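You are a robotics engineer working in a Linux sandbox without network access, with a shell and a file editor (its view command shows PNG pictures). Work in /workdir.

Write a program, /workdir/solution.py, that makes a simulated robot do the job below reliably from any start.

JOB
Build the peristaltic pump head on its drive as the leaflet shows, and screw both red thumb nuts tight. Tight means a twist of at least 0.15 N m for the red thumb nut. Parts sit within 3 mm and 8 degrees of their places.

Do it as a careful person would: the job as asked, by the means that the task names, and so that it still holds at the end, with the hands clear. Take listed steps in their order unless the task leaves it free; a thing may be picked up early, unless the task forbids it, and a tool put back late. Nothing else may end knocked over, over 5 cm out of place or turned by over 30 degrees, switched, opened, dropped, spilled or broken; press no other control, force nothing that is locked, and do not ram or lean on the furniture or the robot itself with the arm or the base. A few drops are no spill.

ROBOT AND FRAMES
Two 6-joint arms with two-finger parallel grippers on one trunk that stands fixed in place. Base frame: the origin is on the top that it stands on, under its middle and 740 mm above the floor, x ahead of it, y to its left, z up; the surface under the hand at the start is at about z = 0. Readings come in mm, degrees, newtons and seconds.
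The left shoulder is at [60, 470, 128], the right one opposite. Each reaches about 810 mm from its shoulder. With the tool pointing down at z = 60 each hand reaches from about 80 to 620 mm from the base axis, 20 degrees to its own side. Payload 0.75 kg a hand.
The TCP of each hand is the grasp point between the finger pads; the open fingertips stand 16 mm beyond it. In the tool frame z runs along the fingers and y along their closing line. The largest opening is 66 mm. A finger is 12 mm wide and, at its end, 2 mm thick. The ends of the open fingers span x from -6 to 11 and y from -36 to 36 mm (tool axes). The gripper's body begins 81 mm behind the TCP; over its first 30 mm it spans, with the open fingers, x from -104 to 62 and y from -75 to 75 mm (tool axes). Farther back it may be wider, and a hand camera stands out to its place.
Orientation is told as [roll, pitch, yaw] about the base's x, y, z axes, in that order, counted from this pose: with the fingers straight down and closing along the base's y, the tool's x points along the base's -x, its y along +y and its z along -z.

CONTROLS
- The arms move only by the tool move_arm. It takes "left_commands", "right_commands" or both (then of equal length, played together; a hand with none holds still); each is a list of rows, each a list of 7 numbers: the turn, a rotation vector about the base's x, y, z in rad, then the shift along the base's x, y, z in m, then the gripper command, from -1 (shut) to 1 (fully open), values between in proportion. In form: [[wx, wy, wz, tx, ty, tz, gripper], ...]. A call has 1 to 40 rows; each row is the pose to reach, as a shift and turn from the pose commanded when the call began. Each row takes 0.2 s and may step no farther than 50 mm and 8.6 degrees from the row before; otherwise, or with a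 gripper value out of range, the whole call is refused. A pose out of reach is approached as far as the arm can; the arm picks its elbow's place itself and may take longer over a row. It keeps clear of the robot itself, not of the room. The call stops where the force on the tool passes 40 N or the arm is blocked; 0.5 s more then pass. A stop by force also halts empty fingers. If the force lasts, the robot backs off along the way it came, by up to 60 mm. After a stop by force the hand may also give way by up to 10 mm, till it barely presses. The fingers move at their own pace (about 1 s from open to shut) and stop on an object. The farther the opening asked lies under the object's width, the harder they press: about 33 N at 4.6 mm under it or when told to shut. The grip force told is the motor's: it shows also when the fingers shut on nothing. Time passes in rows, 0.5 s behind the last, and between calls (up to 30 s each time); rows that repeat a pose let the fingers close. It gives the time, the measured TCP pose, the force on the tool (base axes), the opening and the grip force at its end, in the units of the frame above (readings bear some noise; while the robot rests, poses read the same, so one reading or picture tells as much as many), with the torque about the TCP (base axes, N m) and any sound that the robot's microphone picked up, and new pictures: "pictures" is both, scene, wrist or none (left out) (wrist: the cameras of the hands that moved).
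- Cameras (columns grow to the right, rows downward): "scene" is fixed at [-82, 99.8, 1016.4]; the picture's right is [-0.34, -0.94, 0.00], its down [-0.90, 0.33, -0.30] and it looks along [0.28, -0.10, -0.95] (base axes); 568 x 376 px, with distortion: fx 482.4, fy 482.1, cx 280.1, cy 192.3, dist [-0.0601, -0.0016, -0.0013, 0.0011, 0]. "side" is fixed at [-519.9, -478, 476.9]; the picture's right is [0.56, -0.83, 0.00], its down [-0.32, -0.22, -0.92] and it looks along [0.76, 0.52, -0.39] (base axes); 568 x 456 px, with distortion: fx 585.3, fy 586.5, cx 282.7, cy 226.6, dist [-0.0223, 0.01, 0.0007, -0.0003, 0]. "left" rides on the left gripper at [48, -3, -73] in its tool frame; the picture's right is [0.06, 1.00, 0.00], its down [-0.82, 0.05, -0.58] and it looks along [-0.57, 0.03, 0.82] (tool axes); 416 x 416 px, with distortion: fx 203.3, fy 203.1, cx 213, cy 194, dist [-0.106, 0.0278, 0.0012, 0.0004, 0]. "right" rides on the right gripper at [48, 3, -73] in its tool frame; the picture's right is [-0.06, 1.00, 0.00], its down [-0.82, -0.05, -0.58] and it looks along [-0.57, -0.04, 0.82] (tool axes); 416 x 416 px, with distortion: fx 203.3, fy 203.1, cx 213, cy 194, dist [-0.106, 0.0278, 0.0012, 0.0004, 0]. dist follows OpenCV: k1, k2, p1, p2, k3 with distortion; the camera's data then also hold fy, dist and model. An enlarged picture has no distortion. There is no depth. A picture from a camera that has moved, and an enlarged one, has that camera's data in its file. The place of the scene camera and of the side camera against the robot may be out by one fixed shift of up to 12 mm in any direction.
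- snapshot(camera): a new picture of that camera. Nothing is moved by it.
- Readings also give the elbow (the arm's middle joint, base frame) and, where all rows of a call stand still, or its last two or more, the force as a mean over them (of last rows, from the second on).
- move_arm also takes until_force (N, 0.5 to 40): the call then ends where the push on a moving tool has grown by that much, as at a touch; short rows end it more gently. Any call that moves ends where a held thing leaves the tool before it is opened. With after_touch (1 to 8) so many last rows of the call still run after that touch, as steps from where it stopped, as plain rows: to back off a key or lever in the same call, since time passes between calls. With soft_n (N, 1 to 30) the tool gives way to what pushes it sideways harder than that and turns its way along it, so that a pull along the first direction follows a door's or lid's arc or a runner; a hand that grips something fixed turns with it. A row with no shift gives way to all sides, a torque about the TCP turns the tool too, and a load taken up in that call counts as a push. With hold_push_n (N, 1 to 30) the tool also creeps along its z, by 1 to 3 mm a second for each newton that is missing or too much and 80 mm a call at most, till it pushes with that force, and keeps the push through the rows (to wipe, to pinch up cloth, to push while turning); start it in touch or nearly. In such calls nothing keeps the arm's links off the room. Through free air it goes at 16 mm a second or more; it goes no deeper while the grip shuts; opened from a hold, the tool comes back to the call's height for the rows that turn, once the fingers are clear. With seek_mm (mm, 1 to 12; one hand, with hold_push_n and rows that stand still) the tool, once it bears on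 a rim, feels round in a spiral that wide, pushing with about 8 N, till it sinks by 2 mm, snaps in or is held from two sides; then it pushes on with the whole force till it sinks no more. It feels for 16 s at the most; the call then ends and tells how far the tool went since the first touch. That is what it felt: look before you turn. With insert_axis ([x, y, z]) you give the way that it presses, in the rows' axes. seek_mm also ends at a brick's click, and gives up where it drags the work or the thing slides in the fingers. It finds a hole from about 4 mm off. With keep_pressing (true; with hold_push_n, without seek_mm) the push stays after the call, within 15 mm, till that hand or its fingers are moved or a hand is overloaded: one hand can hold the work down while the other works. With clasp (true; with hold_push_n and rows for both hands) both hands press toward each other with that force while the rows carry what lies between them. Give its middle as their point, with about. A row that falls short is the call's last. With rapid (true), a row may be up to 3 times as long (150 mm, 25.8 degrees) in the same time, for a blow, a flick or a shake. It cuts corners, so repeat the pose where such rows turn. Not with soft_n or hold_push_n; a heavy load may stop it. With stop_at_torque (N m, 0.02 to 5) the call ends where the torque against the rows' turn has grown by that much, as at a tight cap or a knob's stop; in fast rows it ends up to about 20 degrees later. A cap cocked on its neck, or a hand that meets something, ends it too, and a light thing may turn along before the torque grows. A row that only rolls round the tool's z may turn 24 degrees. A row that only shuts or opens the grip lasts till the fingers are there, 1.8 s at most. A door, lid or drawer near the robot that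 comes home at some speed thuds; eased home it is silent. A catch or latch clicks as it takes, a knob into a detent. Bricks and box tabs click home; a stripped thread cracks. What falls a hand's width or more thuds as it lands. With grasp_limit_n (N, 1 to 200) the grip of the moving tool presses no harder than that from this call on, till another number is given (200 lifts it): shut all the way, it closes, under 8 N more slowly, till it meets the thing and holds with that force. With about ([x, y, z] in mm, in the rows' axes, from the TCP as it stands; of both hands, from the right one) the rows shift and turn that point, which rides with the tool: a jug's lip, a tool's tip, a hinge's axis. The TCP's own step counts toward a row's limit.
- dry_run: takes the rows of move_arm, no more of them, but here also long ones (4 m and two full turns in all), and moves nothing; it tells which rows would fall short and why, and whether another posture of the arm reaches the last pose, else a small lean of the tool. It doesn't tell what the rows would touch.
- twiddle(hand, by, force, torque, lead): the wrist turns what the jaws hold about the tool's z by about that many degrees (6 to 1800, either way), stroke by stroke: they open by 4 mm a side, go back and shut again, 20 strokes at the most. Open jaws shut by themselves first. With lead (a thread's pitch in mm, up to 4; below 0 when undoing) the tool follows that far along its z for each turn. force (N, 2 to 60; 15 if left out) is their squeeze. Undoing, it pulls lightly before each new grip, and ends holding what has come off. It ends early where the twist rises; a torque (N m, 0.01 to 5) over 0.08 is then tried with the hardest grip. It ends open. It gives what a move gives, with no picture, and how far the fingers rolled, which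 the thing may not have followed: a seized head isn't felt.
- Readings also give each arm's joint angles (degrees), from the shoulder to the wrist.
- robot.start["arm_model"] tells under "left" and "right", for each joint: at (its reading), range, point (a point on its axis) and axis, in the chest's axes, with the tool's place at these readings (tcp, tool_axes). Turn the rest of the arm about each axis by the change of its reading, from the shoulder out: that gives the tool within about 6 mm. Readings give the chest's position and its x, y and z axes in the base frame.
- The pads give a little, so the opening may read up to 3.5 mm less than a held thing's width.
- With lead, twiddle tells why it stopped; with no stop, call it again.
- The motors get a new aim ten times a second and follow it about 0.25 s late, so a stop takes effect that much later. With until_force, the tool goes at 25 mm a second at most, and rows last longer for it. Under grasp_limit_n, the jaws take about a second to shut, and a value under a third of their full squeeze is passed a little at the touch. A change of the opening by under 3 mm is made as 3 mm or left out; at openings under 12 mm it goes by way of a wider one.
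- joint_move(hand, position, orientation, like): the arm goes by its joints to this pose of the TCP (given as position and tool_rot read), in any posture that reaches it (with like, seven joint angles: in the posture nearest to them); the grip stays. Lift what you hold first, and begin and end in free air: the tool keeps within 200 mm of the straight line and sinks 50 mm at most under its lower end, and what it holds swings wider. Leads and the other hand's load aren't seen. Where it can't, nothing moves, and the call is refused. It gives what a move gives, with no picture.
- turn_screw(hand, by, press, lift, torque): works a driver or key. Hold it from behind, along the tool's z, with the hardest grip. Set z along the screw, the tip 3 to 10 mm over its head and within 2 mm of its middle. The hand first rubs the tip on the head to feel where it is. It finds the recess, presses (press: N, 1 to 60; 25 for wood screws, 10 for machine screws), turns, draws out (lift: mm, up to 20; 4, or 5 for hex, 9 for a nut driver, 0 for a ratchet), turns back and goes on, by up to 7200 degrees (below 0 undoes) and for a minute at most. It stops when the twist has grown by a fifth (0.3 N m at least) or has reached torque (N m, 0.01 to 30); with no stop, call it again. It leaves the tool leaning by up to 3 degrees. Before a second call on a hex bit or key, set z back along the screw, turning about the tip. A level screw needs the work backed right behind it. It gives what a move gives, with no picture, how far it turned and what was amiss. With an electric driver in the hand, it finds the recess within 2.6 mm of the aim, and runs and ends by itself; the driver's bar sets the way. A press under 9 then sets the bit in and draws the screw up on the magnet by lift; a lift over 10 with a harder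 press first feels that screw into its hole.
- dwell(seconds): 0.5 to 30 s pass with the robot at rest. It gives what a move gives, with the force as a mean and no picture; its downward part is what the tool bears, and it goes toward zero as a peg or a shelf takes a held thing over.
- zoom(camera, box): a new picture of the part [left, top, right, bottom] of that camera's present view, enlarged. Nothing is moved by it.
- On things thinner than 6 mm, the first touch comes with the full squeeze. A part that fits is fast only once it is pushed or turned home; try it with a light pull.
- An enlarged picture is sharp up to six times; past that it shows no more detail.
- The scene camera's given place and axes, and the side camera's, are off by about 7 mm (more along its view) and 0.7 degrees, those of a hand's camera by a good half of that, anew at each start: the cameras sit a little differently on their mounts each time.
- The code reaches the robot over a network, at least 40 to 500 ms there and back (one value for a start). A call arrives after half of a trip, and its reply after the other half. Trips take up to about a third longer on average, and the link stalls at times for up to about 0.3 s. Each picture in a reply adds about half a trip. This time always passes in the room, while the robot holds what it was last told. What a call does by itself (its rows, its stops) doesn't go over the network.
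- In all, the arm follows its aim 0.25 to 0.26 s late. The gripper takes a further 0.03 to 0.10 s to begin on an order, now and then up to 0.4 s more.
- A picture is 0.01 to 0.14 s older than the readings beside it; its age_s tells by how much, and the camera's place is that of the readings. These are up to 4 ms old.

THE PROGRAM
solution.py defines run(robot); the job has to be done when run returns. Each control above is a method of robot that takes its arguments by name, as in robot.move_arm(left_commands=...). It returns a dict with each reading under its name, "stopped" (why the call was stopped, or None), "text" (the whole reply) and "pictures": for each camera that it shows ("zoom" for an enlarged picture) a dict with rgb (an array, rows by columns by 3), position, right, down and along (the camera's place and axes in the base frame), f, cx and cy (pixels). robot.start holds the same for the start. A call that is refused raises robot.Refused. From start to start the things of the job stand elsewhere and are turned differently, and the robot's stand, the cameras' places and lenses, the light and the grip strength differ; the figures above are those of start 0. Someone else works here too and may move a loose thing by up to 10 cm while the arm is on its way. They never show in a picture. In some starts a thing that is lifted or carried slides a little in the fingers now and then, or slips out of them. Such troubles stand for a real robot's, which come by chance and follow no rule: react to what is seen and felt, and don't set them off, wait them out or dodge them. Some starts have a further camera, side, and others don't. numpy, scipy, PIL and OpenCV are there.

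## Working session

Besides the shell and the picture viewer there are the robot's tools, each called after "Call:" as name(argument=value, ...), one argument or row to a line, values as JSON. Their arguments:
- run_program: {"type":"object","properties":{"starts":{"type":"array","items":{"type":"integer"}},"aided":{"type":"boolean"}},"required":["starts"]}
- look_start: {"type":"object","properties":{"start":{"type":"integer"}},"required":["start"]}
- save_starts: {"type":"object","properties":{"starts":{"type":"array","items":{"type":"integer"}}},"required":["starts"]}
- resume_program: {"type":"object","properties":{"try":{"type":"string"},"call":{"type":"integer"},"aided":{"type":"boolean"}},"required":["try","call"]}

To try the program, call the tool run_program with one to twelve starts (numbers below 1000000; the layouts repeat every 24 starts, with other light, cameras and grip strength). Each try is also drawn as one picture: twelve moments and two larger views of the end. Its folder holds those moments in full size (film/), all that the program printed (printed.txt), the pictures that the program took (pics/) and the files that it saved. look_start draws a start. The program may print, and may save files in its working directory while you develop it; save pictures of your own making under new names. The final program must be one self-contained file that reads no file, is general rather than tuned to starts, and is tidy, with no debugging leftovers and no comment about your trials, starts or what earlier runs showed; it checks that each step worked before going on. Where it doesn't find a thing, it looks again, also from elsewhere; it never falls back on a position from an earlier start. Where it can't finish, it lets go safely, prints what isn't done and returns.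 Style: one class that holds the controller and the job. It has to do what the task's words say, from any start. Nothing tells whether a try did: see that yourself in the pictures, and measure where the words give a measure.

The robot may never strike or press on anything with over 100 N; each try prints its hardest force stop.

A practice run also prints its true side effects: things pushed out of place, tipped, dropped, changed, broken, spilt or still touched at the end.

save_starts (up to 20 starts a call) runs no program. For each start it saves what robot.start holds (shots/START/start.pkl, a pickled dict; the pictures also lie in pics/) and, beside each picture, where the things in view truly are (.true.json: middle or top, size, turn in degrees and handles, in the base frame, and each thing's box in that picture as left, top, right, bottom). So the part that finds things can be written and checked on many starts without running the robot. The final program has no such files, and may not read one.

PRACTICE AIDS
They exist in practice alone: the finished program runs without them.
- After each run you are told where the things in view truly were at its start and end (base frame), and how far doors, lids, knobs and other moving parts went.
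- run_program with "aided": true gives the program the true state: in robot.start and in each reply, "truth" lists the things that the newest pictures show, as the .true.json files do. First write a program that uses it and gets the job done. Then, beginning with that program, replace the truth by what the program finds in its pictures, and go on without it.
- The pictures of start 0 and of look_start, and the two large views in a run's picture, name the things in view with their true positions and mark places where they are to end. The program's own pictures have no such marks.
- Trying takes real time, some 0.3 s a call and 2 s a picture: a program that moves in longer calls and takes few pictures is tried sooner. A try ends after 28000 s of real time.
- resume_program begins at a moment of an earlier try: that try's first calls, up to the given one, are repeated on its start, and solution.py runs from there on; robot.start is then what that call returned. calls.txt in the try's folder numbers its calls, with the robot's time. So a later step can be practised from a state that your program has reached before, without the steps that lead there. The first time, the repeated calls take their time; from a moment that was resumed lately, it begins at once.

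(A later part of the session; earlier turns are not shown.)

```bash
cd /workdir && cat src/c_arms.py src/d_finding.py
```

```text
# ---------------------------------------------------------------- the arms

FINGERTIP, PAD, FULL_OPENING = 16.0, 3.9, 66.0       # tool z of the tips, tool x of their middle
DOWN = np.diag([-1.0, 1.0, -1.0])
# How far an arm may differ from its readings: six joints, its foot's shift and its foot's tilt.
ARM_SPREAD = np.concatenate([np.radians([1.5, 0.7, 0.7, 3.5, 2.5, 3.0]), [6.0, 4.0, 1.5], np.radians([0.35, 0.35])])


def new_arm(name, start):
    model = start["arm_model"][name]
    chest = frame(np.array(start["chest axes"], float).T, start["chest position"])
    moving = [i for i, (low, high) in enumerate(model["range"]) if high > low]
    points = carry(chest, np.array(model["point"])[moving])
    tool = chest @ frame(Rotation.from_matrix(np.array(model["tool_axes"]).T).as_matrix(), model["tcp"])
    shoulder, elbow, wrist = points[1], points[2], points[4]
    arm = SimpleNamespace(
        name=name, side=np.sign(shoulder[1]), moving=moving, rest=np.radians(model["at"])[moving], points=points,
        axes=unit(np.array(model["axis"])[moving] @ chest[:3, :3].T), tool=tool, shoulder=shoulder,
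        upper=np.linalg.norm(elbow - shoulder), fore=np.linalg.norm(wrist - elbow),
        hand=np.linalg.norm(tool[:3, 3] - wrist), errors=np.zeros(len(ARM_SPREAD)), asked=FULL_OPENING, load=None,
        guard=new_thing("guard", frame(None, shoulder * [1, 1, 0])))
    take_readings(arm, start)
    arm.lead = np.minimum(*give(arm, arm.joints))
    arm.mount = inverse(arm.read) @ view_of(start["pictures"][name]).pose
    arm.lens = view_of(start["pictures"][name])
    return arm


def take_readings(arm, reply):
    rot = Rotation.from_euler("xyz", reply[arm.name + "_tool_rot"], degrees=True).as_matrix() @ DOWN
    arm.read = frame(rot, reply[arm.name + "_position"])
    arm.joints = solve(arm, arm.read, np.radians(reply[arm.name + "_joint angles"])[arm.moving])
    arm.opening = reply[arm.name + "_gripper_width"]
    arm.force = np.array(reply[arm.name + "_ft_force"], float)


def forward(arm, joints):
    """The tool's pose at these joint angles, and how it moves with each of them."""
    chain, points, axes = np.eye(4), [], []
    for point, axis, angle in zip(arm.points, arm.axes, joints - arm.rest):
        points.append(chain[:3, :3] @ point + chain[:3, 3])
        axes.append(chain[:3, :3] @ axis)
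        rot = turn(axis * angle)
        chain = chain @ frame(rot, point - rot @ point)
    pose = chain @ arm.tool
    return pose, np.vstack([np.cross(axes, pose[:3, 3] - np.array(points)).T, np.transpose(axes)])


def solve(arm, pose, joints):
    """The joint angles near the given ones that put the tool at a pose."""
    lengths = np.array([1, 1, 1, 200, 200, 200.0])
    for _ in range(12):
        now, slope = forward(arm, joints)
        miss, slope = gap(now, pose) * lengths, slope * lengths[:, None]
        if np.abs(miss).max() < 0.01:
            break
        joints = joints + np.clip(np.linalg.solve(slope.T @ slope + 25 * np.eye(6), slope.T @ miss), -0.3, 0.3)
    return joints


def foot_error(arm, errors):
    rot = turn([errors[9], errors[10], 0.0])
    return frame(rot, arm.shoulder - rot @ arm.shoulder + errors[6:9])


def true_pose(arm, joints=None, errors=None):
    """Where the tool really is at these joint readings."""
    joints = arm.joints if joints is None else joints
    errors = arm.errors if errors is None else errors
    return foot_error(arm, errors) @ forward(arm, joints + errors[:6])[0]


def joints_along(arm, poses):
    """What the joints will read along a path of true poses."""
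    joints, stations = arm.joints + arm.errors[:6], []
    for pose in poses:
        joints = solve(arm, inverse(foot_error(arm, arm.errors)) @ pose, joints)
        stations.append(joints - arm.errors[:6])
    return stations


def give(arm, joints):
    """How far each joint sags past its aim, and how far the aim has to run ahead before the joint follows."""
    reach = np.hypot(*(carry(forward(arm, joints)[0], [0, 0, -arm.hand]) - arm.shoulder)[:2])
    return np.radians([[0.0, 0.00316 * reach - 0.15, 0.37, 0.0, 0.0, 0.0], [0.13, 0.26 + 0.00192 * reach, 0.35, 0.1, 0.16, 0.19]])


def commands(arm, stations):
    """The commanded poses that take the joints through stations, from the present one on; the last aim; and
    where friction will let the joints come to rest."""
    lead, last, resting = arm.lead, arm.joints, arm.joints
    before = last + lead - give(arm, last)[0]
    poses = [forward(arm, before)[0]]
    for joints in stations:
        sag, play = give(arm, joints)
        lead, last = np.clip(lead + 8 * (joints - last), -play, play), joints
        aim, resting = last + lead - sag, np.clip(resting, last + lead - play, last + lead + play)
        shift, spin = np.split(gap(poses[-1], forward(arm, aim)[0]), 2)
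        if np.abs(aim - before)[:5].max() < 1e-4:
            count = 1 + int(abs(aim - before)[5] / 0.4)
        else:
            count = 1 + int(max(np.linalg.norm(shift) / 44, np.linalg.norm(spin) / 0.135))
        poses += [forward(arm, between)[0] for between in np.linspace(before, aim, count + 1)[1:]]
        before = aim
    return poses, last + lead, resting


def rows_of(poses, opening):
    """The rows that lead from the first of some commanded poses through the others."""
    grip, rows, last = float(np.clip(2 * opening / FULL_OPENING - 1, -1, 1)), [], np.zeros(3)
    for pose in poses[1:]:
        shift, spin = np.split(gap(poses[0], pose), 2)
        last = min(spin, spin - 2 * np.pi * unit(spin), key=lambda way: np.linalg.norm(way - last))
        rows.append([*last.tolist(), *(shift / 1000).tolist(), grip])
    return rows


def trimmed(arm, miss, point):
    """Joint readings that take up a small miss at a point of the tool, sparing the joints that stick most."""
    pose, slope = forward(arm, arm.joints + arm.errors[:6])
    slope[:3] += np.cross(slope[3:].T, pose[:3, :3] @ point).T
    weights = 1 / np.array([0.25, 0.25, 1.0, 0.01, 0.01, 0.007])
    slope, stiffness = slope * weights[:, None], np.diag(np.radians([2, 0.5, 1, 2, 2, 2]) ** -2.0)
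    return arm.joints + np.linalg.solve(slope.T @ slope + stiffness, slope.T @ (miss * weights))


def posture(arm, pose):
    """How the arm stands, elbow up, with its tool at a pose (mm and degrees)."""
    shoulder = arm.shoulder + arm.errors[6:9]
    wrist = pose[:3, 3] - arm.hand * pose[:3, 2]
    reach = wrist - shoulder
    span, heading = np.linalg.norm(reach), np.arctan2(reach[1], reach[0])
    across = np.array([-np.sin(heading), np.cos(heading), 0.0])
    raised = np.arccos(np.clip((arm.upper ** 2 + span ** 2 - arm.fore ** 2) / (2 * arm.upper * span), -1, 1))
    elbow = shoulder + turn(-raised * across) @ reach * arm.upper / span
    forearm = unit(wrist - elbow)
    hinge = unit(cross(forearm, pose[:3, 2]))
    return SimpleNamespace(
        shoulder=shoulder, elbow=elbow, wrist=wrist, span=span, heading=np.degrees(heading),
        bend=np.degrees(np.arccos(np.clip(forearm @ pose[:3, 2], -1, 1))),
        twist=np.degrees(np.arccos(np.clip(hinge @ across, -1, 1))),
        roll=np.degrees(np.arctan2(hinge @ pose[:3, 0], hinge @ pose[:3, 1])))


def strain(arm, pose):
    """How awkward a pose is for an arm: 0 is easy, and infinite is out of its reach."""
    stand = posture(arm, pose)
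    spare = arm.upper + arm.fore - stand.span
    if spare < 12 or stand.span < 130 or not 15 < stand.bend < 119 or stand.twist > 75 or abs(stand.roll) > 158:
        return np.inf
    return (max(0.0, 45 - spare) / 12) ** 2 + (max(0.0, abs(stand.roll) - 100) / 40) ** 2 + (stand.twist / 45) ** 2


def tool_pose(position, yaw, swing=(0.0, 0.0, 0.0)):
    return frame(turn(swing) @ about_z(yaw) @ DOWN, position)


def glide(arm, start, goal, pace=30.0):
    """Poses along a straight line; the hand turns whichever way its wrist allows."""
    ends = []
    for pose in (start, goal):
        swing, stand = swing_between(-UP, pose[:3, 2]), posture(arm, pose)
        yaw = yaw_of(turn(-swing) @ pose[:3, :3] @ DOWN)
        heading = wrap(stand.heading + 90 * arm.side) - 90 * arm.side
        ends.append(np.concatenate([pose[:3, 3], swing, [heading - stand.roll + wrap(yaw - heading + stand.roll)]]))
    change = ends[1] - ends[0]
    count = max(np.linalg.norm(change[:3]) / pace, (np.degrees(np.linalg.norm(change[3:6])) + abs(change[6])) / 7)
    count = max(1, int(np.ceil(count)))
    return [tool_pose(at[:3], at[6], at[3:6]) for at in (ends[0] + change * (i + 1) / count for i in range(count))]


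def finger_shape(opening):
    """The outline of the two fingers as the hand's camera sees it, in the tool's frame."""
    shape, sight = new_shape(), np.array([-4.0, 0.0, 9.0])
    for side in (1, -1):
        near, far, root, outer, flank = ((x, side * (opening / 2 + y), z) for x, y, z in (
            (8.8, -0.05, 16), (-1.0, -0.15, 15.8), (-21.2, 5.55, -40), (8.8, 1.75, 16), (11.6, 7.85, 2)))
        for start, end, out, pitch in ((near, far, (0, -side, 0), 1.0), (far, root, (0, -side, 0), 2.0),
                                       (outer, flank, (1, 0, 0), 1.0)):
            step = unit(np.subtract(end, start))
            add_line(shape, start + step, end - step, out + sight, out - sight, DARK, pitch=pitch)
    return shape


def finger_solids(opening, side):
    """One finger, from its root to its tip, in the tool's frame."""
    levels = [(-81, -30, 30, 5, 30), (-45, -25, 30, 5, 28), (-14, -12, 15, 1, 15), (4, -6, 11.3, 0, 7),
              (FINGERTIP, -4, 9, 0, 2)]
    sizes = [(x0, x1, *sorted((side * (opening / 2 + y0), side * (opening / 2 + y1)))) for _, x0, x1, y0, y1 in levels]
    return [solid("box", levels[i][0], levels[i + 1][0], sizes[i], sizes[i + 1]) for i in range(len(levels) - 1)]


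HAND_BODY = skin([solid("box", -115, -81, (-32, 32, -75, 75)), solid("box", -100, -70, (32, 62, -17, 17)),
                  solid("box", -165, -103, (-104, -32, -27, 27)), solid("box", -215, -115, (-35, 35, -35, 35))], 14.0)


@lru_cache(maxsize=None)
def hand_shape(opening):
    """The fingers as screens, and the hand's skin with the room that each of its points needs."""
    fingers = [finger_solids(opening, side) for side in (1, -1)]
    points = np.vstack([skin(finger[2:], 3.5) for finger in fingers] + [skin(finger[:2], 10.0) for finger in fingers]
                       + [HAND_BODY])
    return SimpleNamespace(fingers=[body(*finger) for finger in fingers], skin=points,
                           room=np.interp(-points[:, 2], [-5, 20, 80], [0.0, 1.0, 5.0]))


def camera_mount(arm, view):
    """The camera's pose on the hand, from where a picture shows the fingers; None if they aren't made out."""
    shape = finger_shape(view.opening)
    view = SimpleNamespace(**{**vars(view), "pose": arm.mount, "screens": []})
    points, _, out, _, _ = outline(shape, arm.mount[:3, 3])
    points, out = points[points[:, 2] > -5], out[points[:, 2] > -5]
    shifts = np.stack(np.meshgrid(*[np.arange(-12.0, 13)] * 3), axis=-1).reshape(-1, 1, 3)
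    light = np.log(cv2.GaussianBlur(view.rgb.mean(2), (0, 0), 1.5) + 15)
    beside, within = (sampled(light, project(view, points + step * unit(out) + shifts)) for step in (1.5, -1.5))
    guess = frame(None, shifts[np.minimum(beside - within, 0.6).mean(1).argmax(), 0])
    fit = fit_shape(shape, guess, view, (2.0, 1.0, 0.6), (8, 8, 8, 0.6, 0.6, 0.6))
    return inverse(fit.pose) @ arm.mount if fit.share > 0.7 and fit.count > 50 else None


def calibrate(arms, sightings):
    """Set the arms' errors so that all sightings of the drive agree, and give the drive's pose."""
    def unpacked(values):
        errors = {arm.name: part * ARM_SPREAD for arm, part in zip(arms, values[3:].reshape(len(arms), -1))}
        return frame(about_z(values[2]), (values[0], values[1], 0.0)), errors

    def residuals(values):
        drive, errors = unpacked(values)
        return np.concatenate([values[3:]] + [
            gap(drive, true_pose(seen.arm, seen.joints, errors[seen.arm.name]) @ seen.in_tool) / seen.spread
            for seen in sightings])

    last = true_pose(sightings[-1].arm, sightings[-1].joints) @ sightings[-1].in_tool
    start = np.concatenate([last[:2, 3], [yaw_of(last)]] + [arm.errors / ARM_SPREAD for arm in arms])
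    drive, errors = unpacked(least_squares(residuals, start, loss="soft_l1", f_scale=2.0).x)
    for arm in arms:
        arm.errors = errors[arm.name]
    return drive


def sighting(view, fit):
    spread = np.hypot(fit.error, [0.4, 0.4, 0.4, 0.25, 0.25, 0.25])
    return SimpleNamespace(arm=view.arm, joints=view.joints, in_tool=inverse(view.tool) @ fit.pose,
                           spread=np.concatenate([spread[:3], np.radians(spread[3:])]))


def placed(view):
    """A hand camera's view, put where the arm's calibration says it was taken."""
    view.tool = true_pose(view.arm, view.joints)
    view.pose = view.tool @ view.arm.mount
    view.screens = [(finger, view.tool, 0.6) for finger in hand_shape(round(view.opening)).fingers]
    return view
# ---------------------------------------------------------------- finding things

CELL = 4.0
GROUND = np.stack(np.meshgrid(np.arange(-440, 680, CELL), np.arange(-640, 640, CELL), indexing="ij"), axis=-1)
COLOUR = {"rotor": "blue", "plate": "blue", "roller": "light", "nut": "red"}
# The patch that a thing of each colour makes: its height, and its least and greatest size (square mm).
PATCHES = {"blue": (14, 900, 4500), "light": (10, 130, 600), "red": (8, 90, 650), "brass": (COLLAR, 50, 900)}
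# How a part may lie if it isn't upright: its tilt, and the step in which the tilt's direction is tried (degrees).
LIES = {"rotor": ((25, 60), (105, 45), (180, 360)), "plate": ((20, 60),), "roller": ((90, 30),),
        "nut": ((90, 30), (180, 360))}
SURE, LIKELY = 0.72, 0.5          # shares of an outline that must show in the pictures


def chroma(view):
    """Red against green, blue against green, and brightness, as logarithms."""
    red, green, blue = cv2.split(np.log(cv2.GaussianBlur(view.rgb, (0, 0), 0.8) + 6))
    return np.dstack([red - green, blue - green, green])


def table_colour(view):
    values = chroma(view).reshape(-1, 3)
    values = values[(values[:, 2] > 4.2) & (np.abs(values[:, 1]) < 0.25)]
    return np.median(values[values[:, 0] < np.percentile(values[:, 0], 10) + 0.08], axis=0)


def colours(view):
    """Masks of the colours that tell the things from the table and from each other."""
    if view.masks is None:
        red, blue, light = cv2.split(chroma(view) - view.arm.table.astype(np.float32))
        table = (red < 0.11) & (np.abs(blue) < 0.13) & (light > -1.0)
        if table.mean() > 0.03:
            light -= np.median(light[table])
        view.masks = {"table": table & (light > -0.7), "blue": (blue - 0.5 * red > 0.38) & (light > -1.3),
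                      "red": (red > 0.55) & (blue > -0.35), "brass": (blue < -0.36) & (red > 0.25),
                      "light": (red >= 0.11) & (red < 0.45) & (np.abs(blue) < 0.25) & (light > -0.45),
                      "dark": (light < -0.65) & (blue < 0.3) & (red < 0.55)}
    return view.masks


def blobs(view, colour):
    """The middles of those patches of a colour that have the size of a thing, the most steeply seen first."""
    level, least, most = PATCHES[colour]
    mask = cv2.morphologyEx(colours(view)[colour].astype(np.uint8), cv2.MORPH_CLOSE, np.ones((3, 3)))
    _, _, stats, centres = cv2.connectedComponentsWithStats(mask)
    found = []
    for area, centre in zip(stats[1:, cv2.CC_STAT_AREA], centres[1:]):
        way, right, down = rays(view, centre + [(0, 0), (1, 0), (0, 1)])
        size = area * np.linalg.norm(cross(right - way, down - way)) * ((view.pose[2, 3] - level) / way[2]) ** 2
        if area >= 12 and way[2] < -0.6 and least < size < most:
            found.append((way[2], tuple(centre)))
    return [centre for _, centre in sorted(found)]


def chart(views, colour, level, screens):
    """A map of a level plane: 1 where the views show this colour, -1 where another, 0 where none sees it."""
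    points = np.dstack([GROUND, np.full(GROUND.shape[:2], level)])
    votes, weights = 0.0, 1e-3
    for view in views:
        clear = np.ones(view.rgb.shape[:2], np.float32)
        for shape, pose, _ in [*screens, *view.screens]:
            corners = carry(pose, shape.skin)
            corners = corners[(corners - view.pose[:3, 3]) @ view.pose[:3, 2] > 5]
            if len(corners):
                cv2.fillConvexPoly(clear, cv2.convexHull(project(view, corners).astype(np.int32)), 0)
        pixels = project(view, points)
        weight = sampled(clear, pixels) * np.maximum(unit(view.pose[:3, 3] - points)[..., 2] - 0.45, 0) ** 2
        votes = votes + weight * sampled(2 * colours(view)[colour].astype(np.float32) - 1, pixels)
        weights = weights + weight
    return (votes / weights).astype(np.float32)


def best_match(ground, stencil, radius):
    """The pose at which a map agrees best with a stencil (weights as a function of x and y), and how well."""
    steps = np.arange(-(radius // CELL), radius // CELL + 1) * CELL
    cells = np.stack(np.meshgrid(steps, steps, [0.0], indexing="ij"), axis=-1)[:, :, 0]
    best = (-1.0, None)
    for yaw in range(0, 360, 3):
        weights = stencil(cells @ about_z(yaw)).astype(np.float32)
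        scores = cv2.filter2D(ground, -1, weights / np.abs(weights).sum(), borderType=cv2.BORDER_CONSTANT)
        cell = np.unravel_index(scores.argmax(), scores.shape)
        if scores[cell] > best[0]:
            best = (float(scores[cell]), frame(about_z(yaw), (*GROUND[cell], 0.0)))
    return best


def leaflet_stencil(points):
    """Bare table before the leaflet's front edge and beside its corners, and none behind the edge."""
    aside, behind = np.abs(points[..., 0]) - 210, points[..., 1] + 96
    return ((aside < 0) * ((-24 < behind) & (behind < 0)) - 1.0 * ((aside < 0) & (0 < behind) & (behind < 24))
            + 4.0 * ((4 < aside) & (aside < 40) & (-8 < behind) & (behind < 20)))


def cassette_stencil(points):
    outside = distance(SHAPES["cassette"].solids, points + [0, 0, 25])
    return 1.5 * (outside < -0.5) - 1.0 * ((9 < outside) & (outside < 16))


def rest_stencil(points):
    outside = distance(SHAPES["rest"].solids, points + [0, 0, 1])
    return 1.0 * ((5 < outside) & (outside < 16)) - 0.8 * (outside < -0.5)


def merit(fit):
    """By how many the edge samples that show outnumber those that don't."""
    return fit.count * (2 - 1 / fit.share) if fit.count else -np.inf


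def filled(view, kind, pose):
    """The share of a thing's silhouette that has its colour."""
    shape, inside = SHAPES[kind].rough or SHAPES[kind], np.zeros(view.rgb.shape[:2], np.uint8)
    cv2.fillConvexPoly(inside, cv2.convexHull(np.round(project(view, carry(pose, shape.skin))).astype(np.int32)), 1)
    return colours(view)[COLOUR[kind]][inside > 0].sum() / max(inside.sum(), 1)


def best_fit(kind, guesses, view, reach, spread, screens=()):
    """The best of the fits from several guesses; a disc's pins or holes are tried all round."""
    shape, distinct = SHAPES[kind], []
    fits = [fit_shape(shape, guess, view, (reach, (reach + 2.6) / 2, 2.6), spread, screens) for guess in guesses]
    for fit in sorted(fits, key=merit, reverse=True):
        if len(distinct) < 3 and all(np.linalg.norm(gap(fit.pose, other.pose)[3:]) > 0.15 for other in distinct):
            distinct.append(fit)
    if kind in ("rotor", "plate"):
        spun = [fit_shape(shape, fit.pose @ frame(about_z(yaw)), view, (1.6,), spread, screens)
                for fit in distinct for yaw in range(-45, 45, 6)]
        distinct = sorted(spun, key=merit)[-3:]
    return max((fit_shape(shape, fit.pose, view, (2.0, 1.0, 0.6), spread, screens) for fit in distinct), key=merit)


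def fit_drive(view, pixel):
    x, y, _ = on_level(view, [pixel], COLLAR)[0]
    guesses = [frame(about_z(yaw), (x, y, 0.0)) for yaw in range(0, 360, 15)]
    return best_fit("drive", guesses, view, 12.0, (5, 5, 12, 4, 4, 10))


def recognise(view, colour, pixel, screens):
    """The part that a picture shows at a pixel, upright or however else it lies; None if there is none."""
    def resting(kind, rot):
        shape = SHAPES[kind]
        height = ((shape.middle - shape.skin) @ rot[2]).max() + (12 if kind == "plate" else 0)
        return frame(rot, on_level(view, [pixel], height)[0] - rot @ shape.middle)

    best, kinds = None, [kind for kind in LIES if COLOUR[kind] == colour]
    for askew in (False, True):
        for kind in kinds:
            rots = [turn(np.radians(tilt) * about_z(heading)[0]) for tilt, step in LIES[kind]
                    for heading in range(0, 360, step)] if askew else [np.eye(3)]
            guesses = [pose for pose in (resting(kind, rot) for rot in rots) if filled(view, kind, pose) > 0.45]
            if guesses:
                spread = (6, 6, 10 if kind == "plate" else 4, *((10, 10) if askew else (1.5, 1.5)), 10)
                fit = best_fit(kind, guesses, view, SHAPES[kind].radius / 5 + 2, spread, screens)
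                fit.kind, fit.merit = kind, merit(fit) * (0.8 if askew else 1.0)
                if fit.share > LIKELY and filled(view, kind, fit.pose) > 0.6 and (not best or fit.merit > best.merit):
                    best = fit
        if best and best.share > SURE:
            break
    return best
```

```bash
cd /workdir && cat src/e_planning.py; cat devtail.py; cat t_nut.py; cat build.sh
```

```text
# ---------------------------------------------------------------- planning grips and routes

def grip_table(point, depth, across, width, play, yaws, leans, cost=0.0):
    """Ways to hold a part: this point of it lies between the pads, depth above the fingertips."""
    grips = []
    for lean in leans:
        for yaw in yaws:
            rot = about_z(yaw) @ turn([0.0, np.radians(lean), 0.0]) @ DOWN
            grips.append(SimpleNamespace(
                tool=frame(rot, point - rot @ [across, 0.0, FINGERTIP - depth]), yaw=yaw, lean=lean,
                style=(width, depth, lean), width=width, opening=min(FULL_OPENING, width + 2 * play), cost=cost + (abs(lean) / 15) ** 1.5))
    return grips


ALL_ROUND, LEANS = range(0, 360, 15), (0, 15, -15, 30, -30, 45, -45)
GRIPS = {
    "rotor": (grip_table((0, 0, 20), 7, 2.0, 21.0, 6, range(45, 360, 90), [0])
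              + grip_table((0, 0, 3), 2, 2.5, 58.0, 4, ALL_ROUND, LEANS[:5], 4.0)),
    "roller": grip_table((0, 0, 12), 7, 2.5, 16.0, 6, ALL_ROUND, LEANS),
    "plate": grip_table((0, 0, 5), 4, 2.5, 58.0, 4, ALL_ROUND, LEANS[:5]),
    "cassette": grip_table((0, 62, 16), 9, 2.5, 24.0, 7, (90, 270), LEANS[:5]),
    "nut": grip_table((0, 0, 9.5), 6, 0.5, 20.4, 6, ALL_ROUND, LEANS),
}
SYMMETRY = {"rotor": 90, "roller": 15, "plate": 90, "cassette": 360, "nut": 15}
STANDOFF, WIDE_BERTH, TRAVEL_HEIGHT = 45.0, 22.0, 190.0


def backed_off(tool, length):
    return tool @ frame(None, (0, 0, -length))


def raised(pose, height):
    return frame(pose[:3, :3], pose[:3, 3] + height * UP)


def room(arm, tool, opening, things, load=None, floor=0.0):
    """How far (mm) the hand, what it holds and the forearm stay from the table and the things."""
    hand, stand = hand_shape(round(opening)), posture(arm, tool)
    points = [carry(tool, hand.skin), np.linspace(stand.elbow, stand.wrist, 12)]
    needs = [hand.room, np.full(12, 40.0)]
    if load:
        points.append(carry(tool @ load.in_tool, load.shape.skin))
        needs.append(np.zeros(len(load.shape.skin)))
    points, needs = np.vstack(points), np.concatenate(needs)
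    least = min(WIDE_BERTH + 20, (points[:, 2] - floor - needs).min())
    for thing in things:
        near = ((points - middle_of(thing)) ** 2).sum(1) < (thing.shape.radius + thing.doubt + least + needs) ** 2
        if near.any():
            apart = distance(thing.shape.solids, carry(inverse(thing.pose), points[near]))
            least = min(least, (apart - needs[near]).min() - thing.doubt)
    return least


def hold_cost(arm, part, pose, tool, opening, things, clear):
    """What speaks against holding a part that lies at a pose; clear tells the hand's way from there into the open."""
    stations = [tool, clear(tool, STANDOFF / 3), clear(tool, STANDOFF)]
    cost = max(strain(arm, station) for station in stations)
    if cost == np.inf or any(np.linalg.norm(gap(tool, bar) * [1, 1, 1, 60, 60, 60]) < 12 for bar in part.barred):
        return np.inf
    floor = lowest(part.shape, pose)
    least = min(room(arm, station, opening, things, floor=floor if floor < 4 else 0.0) for station in stations)
    if least < 0.5:
        return np.inf
    return cost + 12 / (least + 0.5) + max(0.0, 6 - room(arm, tool, opening, [arm.guard], floor=-50)) / 1.5


def best_put(arm, part, in_tool, opening, places, things):
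    """The cost and pose of the easiest way to put a held part at one of some places, and that place."""
    grip = inverse(in_tool)
    poses = [(place @ frame(about_z(spin)), place) for place in places for spin in range(0, 360, SYMMETRY[part.kind])]
    return min([(hold_cost(arm, part, pose, pose @ grip, opening, things, raised), pose, place) for pose, place in poses]
               + [(np.inf, None, None)], key=lambda option: option[0])


def best_transfer(arms, part, places, things, square=False):
    """The best way in which one hand can take a part and put it at one of some places; None if there is none."""
    styles, best = {}, SimpleNamespace(cost=np.inf)
    for grip in GRIPS[part.kind]:
        if not (square and grip.lean):
            styles.setdefault((grip.style, grip.yaw % SYMMETRY[part.kind]), []).append(grip)
    for grips in sorted(styles.values(), key=lambda grips: grips[0].cost):
        for arm in arms if grips[0].cost < best.cost else []:
            cost, grip = min(((grip.cost + hold_cost(arm, part, part.pose, part.pose @ grip.tool, grip.opening,
                                                     things, backed_off), grip) for grip in grips), key=lambda pair: pair[0])
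            if cost < best.cost:
                cost += best_put(arm, part, inverse(grip.tool), grip.opening, places, things)[0]
                if cost < best.cost:
                    best = SimpleNamespace(arm=arm, grip=grip, cost=cost)
    return best if best.cost < np.inf else None


def free_spots(table, radius, arms, things):
    """Bare places on the table, those first that are roomy and that both hands reach."""
    bare = cv2.distanceTransform((table > 0.4).astype(np.uint8), cv2.DIST_L2, 5)[::3, ::3] * CELL
    points = np.pad(GROUND[::3, ::3][bare > radius + 6], ((0, 0), (0, 1)), constant_values=3.0)
    free = np.min([distance(thing.shape.solids, carry(inverse(thing.pose), points)) - thing.doubt for thing in things], axis=0)
    reach = np.max([np.linalg.norm((points - arm.shoulder)[:, :2], axis=1) for arm in arms], axis=0)
    spots = []
    for index in np.argsort(np.maximum(reach - 520, 0) - np.minimum(free - radius, 50)):
        if free[index] > radius + 12 and all(np.linalg.norm(points[index] - spot) > 30 for spot in spots):
            spots.append(points[index])
            if len(spots) == 12:
                break
    return [spot * [1, 1, 0] for spot in spots]


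def within_reach(arm, position, yaw):
    """An easy pose with the fingers down, as near as may be to the one asked for."""
    easy = np.array([220.0, 200.0 * arm.side, position[2]])
    for share in np.linspace(0, 1, 21):
        for change in (0, 30, -30, 60, -60, 90, -90, 135, -135, 180):
            pose = tool_pose(position + share * (easy - position), yaw + change)
            if strain(arm, pose) < 3:
                yield pose


def route(arm, goal, opening, things):
    """A path to a pose that gives everything a wide berth, except as it begins and ends; None if there is none."""
    start, chance, things = true_pose(arm), np.random.default_rng(0), [*things, arm.guard]
    ends = [(pose[:3, 3], room(arm, pose, opening, things, arm.load)) for pose in (start, goal)]

    def leg(first, last, berth):
        least = np.inf
        for pose in glide(arm, first, last, 12.0):
            free = room(arm, pose, opening, things, arm.load)
            need = min([berth] + [at_end - 1.5 + 0.15 * np.linalg.norm(pose[:3, 3] - end) for end, at_end in ends])
            if free < need or (strain(arm, pose) == np.inf and np.linalg.norm(pose[:3, 3] - ends[0][0]) > 30):
                return None
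            least = min(least, free)
        return glide(arm, first, last, float(np.clip(1.2 * least, 12, 36)))

    def over(pose, scatter):
        height = max(TRAVEL_HEIGHT - pose[2, 3], 0.0)
        stop = raised(pose, height * (1 - scatter * chance.random()))
        return nudged(stop, scatter * chance.normal(size=6) * [45, 45, 25, 0.15, 0.15, 0.3])

    for attempt in range(400):
        scatter, stops = min(max(attempt - 1, 0) / 25, 1.0), [start, goal]
        if attempt:
            stops[1:1] = [over(start, scatter), over(goal, scatter)]
        if attempt and attempt % 2 == 0:
            middle = (stops[1][:3, 3] + stops[2][:3, 3]) / 2 + scatter * chance.normal(size=3) * [90, 70, 20]
            middle[2] = max(middle[2], TRAVEL_HEIGHT)
            stops.insert(2, next(within_reach(arm, middle, yaw_of(stops[chance.integers(1, 3)][:3, :3] @ DOWN)), start))
        path = []
        for first, last in zip(stops, stops[1:]):
            poses = leg(first, last, WIDE_BERTH if attempt < 150 else WIDE_BERTH / 2)
            if poses is None:
                break
            path += poses
        else:
            return path
    return None


import pickle, time, traceback, functools
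class Logged:
    def __init__(s, robot):
        s._r = robot; s.start = robot.start; s.Refused = robot.Refused; s.log = [dict(call='start', r=robot.start)]; s.n = 0; s.lines = []; s.depth = 0
    def __getattr__(s, name):
        f = getattr(s._r, name)
        def g(**k):
            s.n += 1
            try: r = f(**k)
            except s.Refused as e:
                s.log.append(dict(call=name, n=s.n, k=k, refused=str(e))); s.say('REFUSED', name, str(e)[:200]); raise
            s.log.append(dict(call=name, n=s.n, k=k, r=r))
            if name not in ('move_arm', 'zoom', 'snapshot', 'dry_run'): s.say(name, k, r['text'][:0], r.get('stopped'))
            return r
        return g
    def say(s, *a): s.lines.append('%3d ' % s.n + ' ' * s.depth + ' '.join(str(x) for x in a))
    def note(s, tag, **k): s.log.append(dict(call='note', n=s.n, tag=tag, **k))
    def save(s):
        pickle.dump(s.log, open('log.pkl', 'wb')); open('trace.txt', 'w').write('\n'.join(s.lines) + '\n')
R = None
np.set_printoptions(precision=1, suppress=True, linewidth=200)
DEG = np.array([1, 1, 1] + [57.3] * 3)
def brief(x):
    if isinstance(x, SimpleNamespace):
        if hasattr(x, 'shoulder'): return x.name[0].upper()
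        if hasattr(x, 'count'): return 'fit %.2f/%d' % (x.share, x.count)
        if hasattr(x, 'kind'): return '%s%s' % (x.kind, x.pose[:3, 3])
        if hasattr(x, 'style'): return 'grip%s/%d' % (x.style, x.yaw)
        return '.'
    if isinstance(x, np.ndarray): return str(x[:3, 3]) if x.shape == (4, 4) else str(x) if x.size < 7 else '.'
    if isinstance(x, float): return '%.1f' % x
    if isinstance(x, (list, tuple)): return '[%s]' % ' '.join(brief(y) for y in x) if len(x) < 4 else '[%d]' % len(x)
    if isinstance(x, dict): return '.'
    return str(x)
def traced(name, f):
    @functools.wraps(f)
    def g(self, *a, **k):
        R.say('>' + name, *[brief(x) for x in a]); R.depth += 1
        try: r = f(self, *a, **k)
        finally: R.depth -= 1
        if r is not None: R.say('<' + name, brief(r))
        return r
    return g
def instrument():
    global fit_shape, best_fit, calibrate
    quiet = {'refresh', 'heard', 'others', 'screens', 'slide', 'seen_by', 'look', 'zoom', 'loose', 'move', 'steer', 'set_jaws'}
    for n, f in list(vars(PumpBuilder).items()):
        if callable(f) and n[0] != '_' and n not in quiet: setattr(PumpBuilder, n, traced(n, f))
    fp = PumpBuilder.fit_part
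    def fit_part(self, kind): checkpoint(self); return fp(self, kind)
    PumpBuilder.fit_part = fit_part
    so = PumpBuilder.screw_on
    def screw_on(self, arm, goal, seat): checkpoint(self, (arm.name, goal, seat)); return so(self, arm, goal, seat)
    PumpBuilder.screw_on = screw_on
    mv = PumpBuilder.steer
    def steer(self, arm, st, opening=None, hold=1, **o):
        p0 = true_pose(arm); r = mv(self, arm, st, opening, hold, **o); p = true_pose(arm)
        R.say('mv', len(st), 'went', gap(p0, p)[:3], 'off', gap(true_pose(arm, st[-1]), p) * DEG, 'F', arm.force, 'w', arm.opening, *o.values(), (r or '')[13:70])
        return r
    PumpBuilder.steer = steer
    state = dict(inside=0); fs, bf, cb = fit_shape, best_fit, calibrate
    def rec(kind, guess, view, r, t0):
        R.say('fit', kind, '%.2f/%d' % (r.share, r.count), 'at', r.pose[:3, 3], 'yaw %.1f tilt %.1f' % (yaw_of(r.pose), tilt_of(r.pose)), 'd', gap(guess, r.pose) * DEG, 'err', np.array2string(r.error, precision=2), '%.1fs' % (time.process_time() - t0))
        m = r.match
        if m: R.note('fit', kind=kind, rgb=view.rgb.astype(np.uint8), px=project(view, carry(r.pose, m.points)), good=(np.abs(misses(m, r.pose)) < m.slack) & (m.weight > .25), share=r.share, pose=r.pose, guess=guess,
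                     view={k: v for k, v in vars(view).items() if k in ('pose', 'focal', 'centre', 'dist', 'opening', 'tool')})
    def fit_shape(shape, guess, view, *a):
        t0 = time.process_time(); r = fs(shape, guess, view, *a)
        if not state['inside']: rec(([k for k, v in SHAPES.items() if v is shape] + ['fingers'])[0], guess, view, r, t0)
        return r
    def best_fit(kind, guesses, view, *a):
        t0 = time.process_time(); state['inside'] += 1
        try: r = bf(kind, guesses, view, *a)
        finally: state['inside'] -= 1
        rec(kind + '*', guesses[0], view, r, t0); return r
    def calibrate(arms, sightings):
        d = cb(arms, sightings)
        R.say('cal', d[:2, 3], '%.1f' % yaw_of(d), *[gap(d, true_pose(s.arm, s.joints) @ s.in_tool) * DEG for s in sightings[-3:]]); return d
    globals().update(fit_shape=fit_shape, best_fit=best_fit, calibrate=calibrate)
def checkpoint(B, extra=None):
    R.say('CHECKPOINT', R.n + BASE_CALL); pickle.dump(({k: v for k, v in vars(B).items() if k != 'robot'}, extra), open('ckpt_%d.pkl' % (R.n + BASE_CALL), 'wb'))
def restore(B, path):
    global BASE_CALL
    d, extra = pickle.load(open(path, 'rb')); vars(B).update(d); BASE_CALL = int(path.split('_')[-1][:-4])
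    for t in B.things + [a.load for a in B.arms if a.load]: t.shape = SHAPES[t.kind]
    return extra
BASE_CALL = 0
def run(robot):
    global R
    R = Logged(robot); instrument(); B = PumpBuilder.__new__(PumpBuilder) if 'RESUME' in globals() else PumpBuilder(R); B.robot = R
    try: dev(B)
    except Exception: R.say(traceback.format_exc()); print(traceback.format_exc()[-200:])
    finally:
        R.say('cpu %.0f' % time.process_time()); R.save()
        pickle.dump({k: v for k, v in vars(B).items() if k != 'robot'}, open('state.pkl', 'wb'))
def dev(B): B.build()
RESUME = True
def dev(B):
    name, goal, seat = restore(B, '/workdir/runs/014_start1/ckpt_311.pkl')
    arm = [a for a in B.arms if a.name == name][0]; arm.load = None; B.heard(R.start); arm.lead = np.zeros(6)
    def m(): return [e for e in R.log if e['call'] == 'move_arm'][-1]['r']
    def see():
        r = R.zoom(camera=name, box=[150, 100, 290, 240])
        R.say('TRUTH', [(t['centre'], t['yaw']) for t in r['truth'] if ('nut' in t['name'] or 'drive' in t['name']) and t['centre'][2] > 50])
    def roll(to, **k):
        r = B.steer(arm, [arm.joints, np.append(arm.joints[:5], np.radians(to))], hold=0, **k)
        R.say('ROLL %.1f -> %.1f' % (to, np.degrees(arm.joints[5])), 'M', m()[name + '_moment'], 'F', arm.force, 'w', arm.opening, 'g', m()[name + '_grip_force'], r or '', [l for l in m()['text'].split('\n') if not l.startswith(('left', 'right', 'chest', 't:'))]); return r
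    def regrip(to, force):
        B.set_jaws(arm, 29); roll(to)
        t = true_pose(arm); t[:2, 3] = goal[:2, 3]; t[2, 3] = 110.5
        t[:3, :3] = turn(swing_between(t[:3, 2], -UP)) @ t[:3, :3]
        B.settle(arm, t @ frame(None, (-2, 0, 0)), 0.6)
        B.steer(arm, [arm.joints], 0.0, hold=0, grasp_limit_n=force)
    regrip(60, 14); see()
    for a in range(54, -5, -6): roll(a)
    see()
    regrip(60, 200); see()
    for a in range(57, 20, -3):
        roll(a)
        if abs(m()[name + '_moment'][2]) > 0.45: break
    see()
    B.set_jaws(arm, 29); see()
#!/bin/bash
# usage: build.sh [tail files]
cd /workdir; cat src/*.py "$@" > solution.py; python3 -m py_compile solution.py && wc -l solution.py
```

```bash
cd /workdir && sed -n 1,260p src/m_control.py
```

```text
# ---------------------------------------------------------------- the controller and the job

# The heights above its seat at which a part meets the pins or the shaft that it goes on, and its holes.
ENTRIES = {"rotor": (46.5, 23.0), "roller": (26.0,), "plate": (21.0, 6.5), "cassette": (36.5, 14.0), "nut": (0.0,)}
HOLES = {"plate": PINS, "cassette": (STUD, *DOWELS)}
# Where a hand goes to look the table over: x, y to its own side, and the way that its camera faces.
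LOOKOUTS = [(130, 280, -90), (170, 70, -90), (240, 100, 0), (200, 0, -45), (230, 260, 0), (120, 180, 170),
            (200, 150, 90), (60, 200, -130), (330, 330, 20), (0, 260, 150)]


class PumpBuilder:
    def __init__(self, robot):
        self.robot = robot
        self.arms = [new_arm(name, robot.start) for name in ("right", "left")]
        self.mast = new_thing("mast", np.eye(4), 15.0)
        self.feet = [new_thing("arm foot", arm.guard.pose, 3.0) for arm in self.arms]
        self.things, self.mounted = [self.mast, *self.feet], []
        self.drive, self.table, self.at_work, self.last_seen = None, None, None, {}

    def others(self, *spared):
        return [thing for thing in self.things if not any(thing is one for one in spared)]

    def loose(self, *kinds):
        return [thing for thing in self.things if thing.loose and thing.kind in kinds]

    def screens(self, *spared):
        return [(thing.shape, thing.pose, min(thing.doubt, 4.0) + 0.4) for thing in self.others(*spared)
                if thing.kind != "rest"]

    # -------- moving

    def heard(self, reply):
        for arm in self.arms:
            take_readings(arm, reply)
        return reply

    def steer(self, arm, stations, opening=None, hold=1, **options):
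        """Take the joints through stations, the last of which is held for some rows more; tell why it stopped."""
        if opening is not None:
            arm.asked = opening
        poses, aim, resting = commands(arm, stations)
        poses += poses[-1:] * hold
        stopped = None
        while len(poses) > 1 and not stopped:
            rows, poses = rows_of(poses[:37], arm.asked), poses[36:]
            stopped = self.heard(self.robot.move_arm(**{arm.name + "_commands": rows}, **options))["stopped"]
        sag, play = give(arm, arm.joints)
        lead = sag if stopped else aim - 0.3 * resting - 0.7 * arm.joints
        arm.lead = np.clip(lead, -play - 0.005, play + 0.005)
        if arm.load and not arm.asked and arm.opening < arm.load.width - 5:
            self.lose(arm)
        return stopped

    def lose(self, arm):
        part, arm.load = arm.load, None
        self.last_seen[part.kind] = true_pose(arm)[:3, 3]
        raise RuntimeError("the %s has slipped out of the hand" % part.kind)

    def slide(self, arm, goal, pace=10.0, **options):
        return self.steer(arm, joints_along(arm, glide(arm, true_pose(arm), goal, pace)), **options)

    def set_jaws(self, arm, opening):
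        self.steer(arm, [arm.joints], opening, hold=0)

    def settle(self, arm, goal, slack, points=((0.0, 0.0, FINGERTIP),)):
        """Edge up to a pose till some points of the tool are within slack (mm) of their places, sideways."""
        for _ in range(6):
            now = true_pose(arm)
            shifts, spin = carry(goal, points) - carry(now, points), gap(now, goal)[3:]
            if np.linalg.norm(shifts[:, :2], axis=1).max() < slack and abs(shifts[0, 2]) < 2 and np.linalg.norm(spin) < 0.016:
                break
            if np.abs(shifts).max() > 5 or np.linalg.norm(spin) > 0.04:
                self.slide(arm, goal, 8.0)
            else:
                self.steer(arm, [trimmed(arm, np.concatenate([shifts.mean(0), spin]), np.mean(points, axis=0))])

    def press_on(self, arm, goal, force):
        """Move gently to a pose, unless something is in the way; tell by how much the hand stays above it."""
        for _ in range(3):
            stopped = self.slide(arm, goal, 4.0, until_force=force)
            above = true_pose(arm)[2, 3] - goal[2, 3]
            if stopped or above < 1.2:
                break
        return above

    def may_go(self, arm, poses):
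        """Whether the robot would follow these poses, which it doesn't where it might meet itself."""
        rows = rows_of(commands(arm, joints_along(arm, poses))[0], arm.asked)
        return not any(key.endswith("fall short") for key in self.robot.dry_run(**{arm.name + "_commands": rows}))

    def travel(self, arm, goal, opening=None):
        """Go to a pose through the open, once the other arm is out of the way."""
        if self.at_work and self.at_work is not arm:
            self.park(self.at_work)
        self.at_work = arm
        opening = arm.asked if opening is None else opening
        path = route(arm, goal, max(opening, arm.opening), self.things)
        if path is None:
            raise RuntimeError("no free way for the %s hand" % arm.name)
        stopped = self.steer(arm, joints_along(arm, path), opening, hold=2)
        if stopped:
            raise RuntimeError("the %s hand was stopped on its way" % arm.name)

    def park(self, arm):
        self.travel(arm, tool_pose([200, 360 * arm.side, 300], -45 * arm.side), None if arm.load else FULL_OPENING)
        self.at_work = None

    def go_over(self, arm, point, height, yaw):
        """Go, fingers down, to the free place nearest to the one above a point."""
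        for pose in within_reach(arm, np.array([point[0], point[1], height], float), yaw):
            if room(arm, pose, FULL_OPENING, [*self.things, arm.guard]) > WIDE_BERTH:
                return self.travel(arm, pose, FULL_OPENING)
        raise RuntimeError("no free place to look from")

    def face(self, point, height):
        """Bring the nearer hand's camera to bear on a point, and give that arm."""
        arm = min(self.arms, key=lambda arm: np.linalg.norm(arm.shoulder - point))
        outward = unit((point - arm.shoulder) * [1, 1, 0])
        self.go_over(arm, point - 0.3 * height * outward, point[2] + height, np.degrees(np.arctan2(outward[1], outward[0])))
        return arm

    # -------- looking

    def seen_by(self, arm, picture):
        view = view_of(picture)
        view.arm, view.joints, view.opening = arm, arm.joints, arm.opening
        placed(view)
        if arm.load:
            view.screens.append((arm.load.shape, view.tool @ arm.load.in_tool, 1.0))
        return view

    def look(self, arm):
        return self.seen_by(arm, self.robot.snapshot(camera=arm.name)["pictures"][arm.name])

    def zoom(self, arm, point, radius):
        """An enlarged picture of what lies within a radius of a point."""
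        lens, size = arm.lens, arm.lens.rgb.shape[0]
        lens.pose = true_pose(arm) @ arm.mount
        ring = project(lens, point + radius * np.vstack([lens.pose[:3, :2].T, -lens.pose[:3, :2].T]))
        half = float(np.clip(np.ptp(ring, axis=0).max() / 2, size / 12, size / 2))
        x, y = np.clip((ring.min(0) + ring.max(0)) / 2, half, size - half).tolist()
        reply = self.robot.zoom(camera=arm.name, box=[x - half, y - half, x + half, y + half])
        return self.seen_by(arm, reply["pictures"]["zoom"])

    def place_camera(self, arm):
        """Find out how the camera sits on the hand; tell whether that worked."""
        mount = camera_mount(arm, self.zoom(arm, carry(true_pose(arm), [0, 0, 8]), 50))
        if mount is not None:
            arm.mount = mount
        return mount is not None

    def sight_drive(self, arm, wide):
        """A sighting of the drive, if the arm's wide view shows its collar."""
        for pixel in blobs(wide, "brass")[:3]:
            fit = fit_drive(wide, pixel)
            if fit.share > LIKELY:
                view = self.zoom(arm, carry(fit.pose, [0, 14, DECK]), 105)
                fit = fit_shape(SHAPES["drive"], fit.pose, view, (3, 2, 1, 0.6), (3, 3, 4, 3, 3, 3))
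                if fit.share > LIKELY:
                    return sighting(view, fit)
        return None

    def survey(self):
        """Look the table over with both hands, and learn from the drive how the arms differ from their readings."""
        for arm in self.arms:
            self.park(arm)
        views, sightings = [], []
        for arm in self.arms:
            known, found = False, None
            for number, (x, y, yaw) in enumerate(LOOKOUTS):
                if number >= 2 and found:
                    break
                self.go_over(arm, (x, y * arm.side), 300, yaw * arm.side)
                known = known or self.place_camera(arm)
                views.append(self.look(arm))
                if number == 0:
                    arm.table = table_colour(views[-1])
                elif known:
                    found = self.sight_drive(arm, views[-1])
            if not found:
                raise RuntimeError("the %s hand doesn't find the drive" % arm.name)
            sightings.append(found)
            if not self.drive:
                self.drive = new_thing("drive", np.eye(4))
                self.things.append(self.drive)
            self.drive.pose = calibrate(self.arms, sightings)
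            for height, yaw in ((215, -10), (190, -150)):
                self.go_over(arm, middle_of(self.drive), height, yaw * arm.side)
                view = self.zoom(arm, carry(self.drive.pose, [0, 14, DECK]), 105)
                fit = fit_shape(self.drive.shape, self.drive.pose, view, (16, 8, 4, 2, 1, 0.6), (12, 12, 8, 4, 4, 5))
                if fit.share > LIKELY:
                    sightings.append(sighting(view, fit))
                    self.drive.pose = calibrate(self.arms, sightings)
        self.map_table([placed(view) for view in views])

    def map_table(self, views):
        for view in views:
            self.refresh(self.mast, view, 6.0)
        for arm in self.arms:
            arm.guard.pose[:2, 3] = arm.shoulder[:2] + arm.errors[6:8]
        self.table = chart(views, "table", 0.0, self.screens())
        for kind, stencil, radius, least in (("leaflet", leaflet_stencil, 290, LIKELY), ("rest", rest_stencil, 112, SURE)):
            agreement, pose = best_match(self.table, stencil, radius)
            if agreement > least:
                self.things.append(new_thing(kind, pose, 10.0 if kind == "leaflet" else 6.0))
        self.take_stock(views)

    def refresh(self, thing, view, doubt):
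        """Bring the place of a thing up to date, if a wide view shows it near where it was."""
        reach = thing.doubt + 6
        fit = fit_shape(thing.shape, thing.pose, view, (reach, reach / 2, 2.6, 2.0), (reach, reach, 1.5, 0.3, 0.3, 3),
                        self.screens(thing))
        if fit.share > LIKELY and fit.count > 20:
            thing.pose, thing.doubt = fit.pose, doubt

    def take_stock(self, views):
        """Note the loose parts that these views show and that aren't known yet."""
        held = [arm.load for arm in self.arms if arm.load]
        if not any(thing.kind == "cassette" for thing in self.things + held):
            agreement, pose = best_match(chart(views, "dark", 24.0, self.screens()), cassette_stencil, 100)
            if agreement > LIKELY:
                self.things.append(new_thing("cassette", pose, 5.0, True))
        for colour in ("blue", "red", "light"):
            patches = [(rays(view, [pixel])[0, 2], view, pixel) for view in views for pixel in blobs(view, colour)]
            for _, view, pixel in sorted(patches, key=lambda patch: patch[0]):
                place, screens = on_level(view, [pixel], PATCHES[colour][0]), self.screens(*self.loose(*COLOUR))
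                twins = [thing for thing in self.things if COLOUR.get(thing.kind) == colour
                         and np.linalg.norm(middle_of(thing) - place) < thing.shape.radius + 2 * thing.doubt]
                if not twins and not screened(place, view.pose[:3, 3], screens + view.screens[2:])[0]:
                    fit = recognise(view, colour, pixel, screens)
                    if fit:
                        self.things.append(new_thing(fit.kind, fit.pose, 5.0, True))

    def review(self, arm, point, *spared):
        """Bring what lies round a point up to date."""
        view = self.look(arm)
        for thing in self.others(*spared, *self.mounted):
            if thing.shape.edges and thing is not self.drive \
                    and distance(thing.shape.solids, carry(inverse(thing.pose), point)) < 70:
                self.refresh(thing, view, 1.5)
        self.take_stock([view])

    def examine(self, arm, part):
        """Look at a loose part from close by and bring its pose up to date; forget it if it isn't there."""
        view = self.zoom(arm, middle_of(part), part.shape.radius + 14 + 3 * part.doubt)
        screens = [(thing.shape, thing.pose, 0.5) for thing in self.others(part) if not thing.loose]
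        upright = tilt_of(part.pose) < 5
        guess = frame(about_z(yaw_of(part.pose)), part.pose[:3, 3]) if upright else part.pose
        spread = (8, 8, 4, 1.5, 1.5, 8) if upright else (8, 8, 4, 6, 6, 8)
        fit = best_fit(part.kind, [guess], view, 5 + 2 * part.doubt, spread, screens)
        if part.kind in COLOUR and not (upright and fit.share > SURE and filled(view, part.kind, fit.pose) > 0.6):
            near = [pixel for pixel in blobs(view, COLOUR[part.kind])
                    if np.linalg.norm(on_level(view, [pixel], middle_of(part)[2]) - middle_of(part)) < 35]
            other = recognise(view, COLOUR[part.kind], near[0], screens) if near else None
            if other and other.merit > merit(fit):
                fit, part.kind, part.shape = other, other.kind, SHAPES[other.kind]
        if fit.share < LIKELY:
            self.things, self.last_seen[part.kind] = self.others(part), middle_of(part)
            return False
        part.pose, part.doubt = fit.pose, 0.0
```

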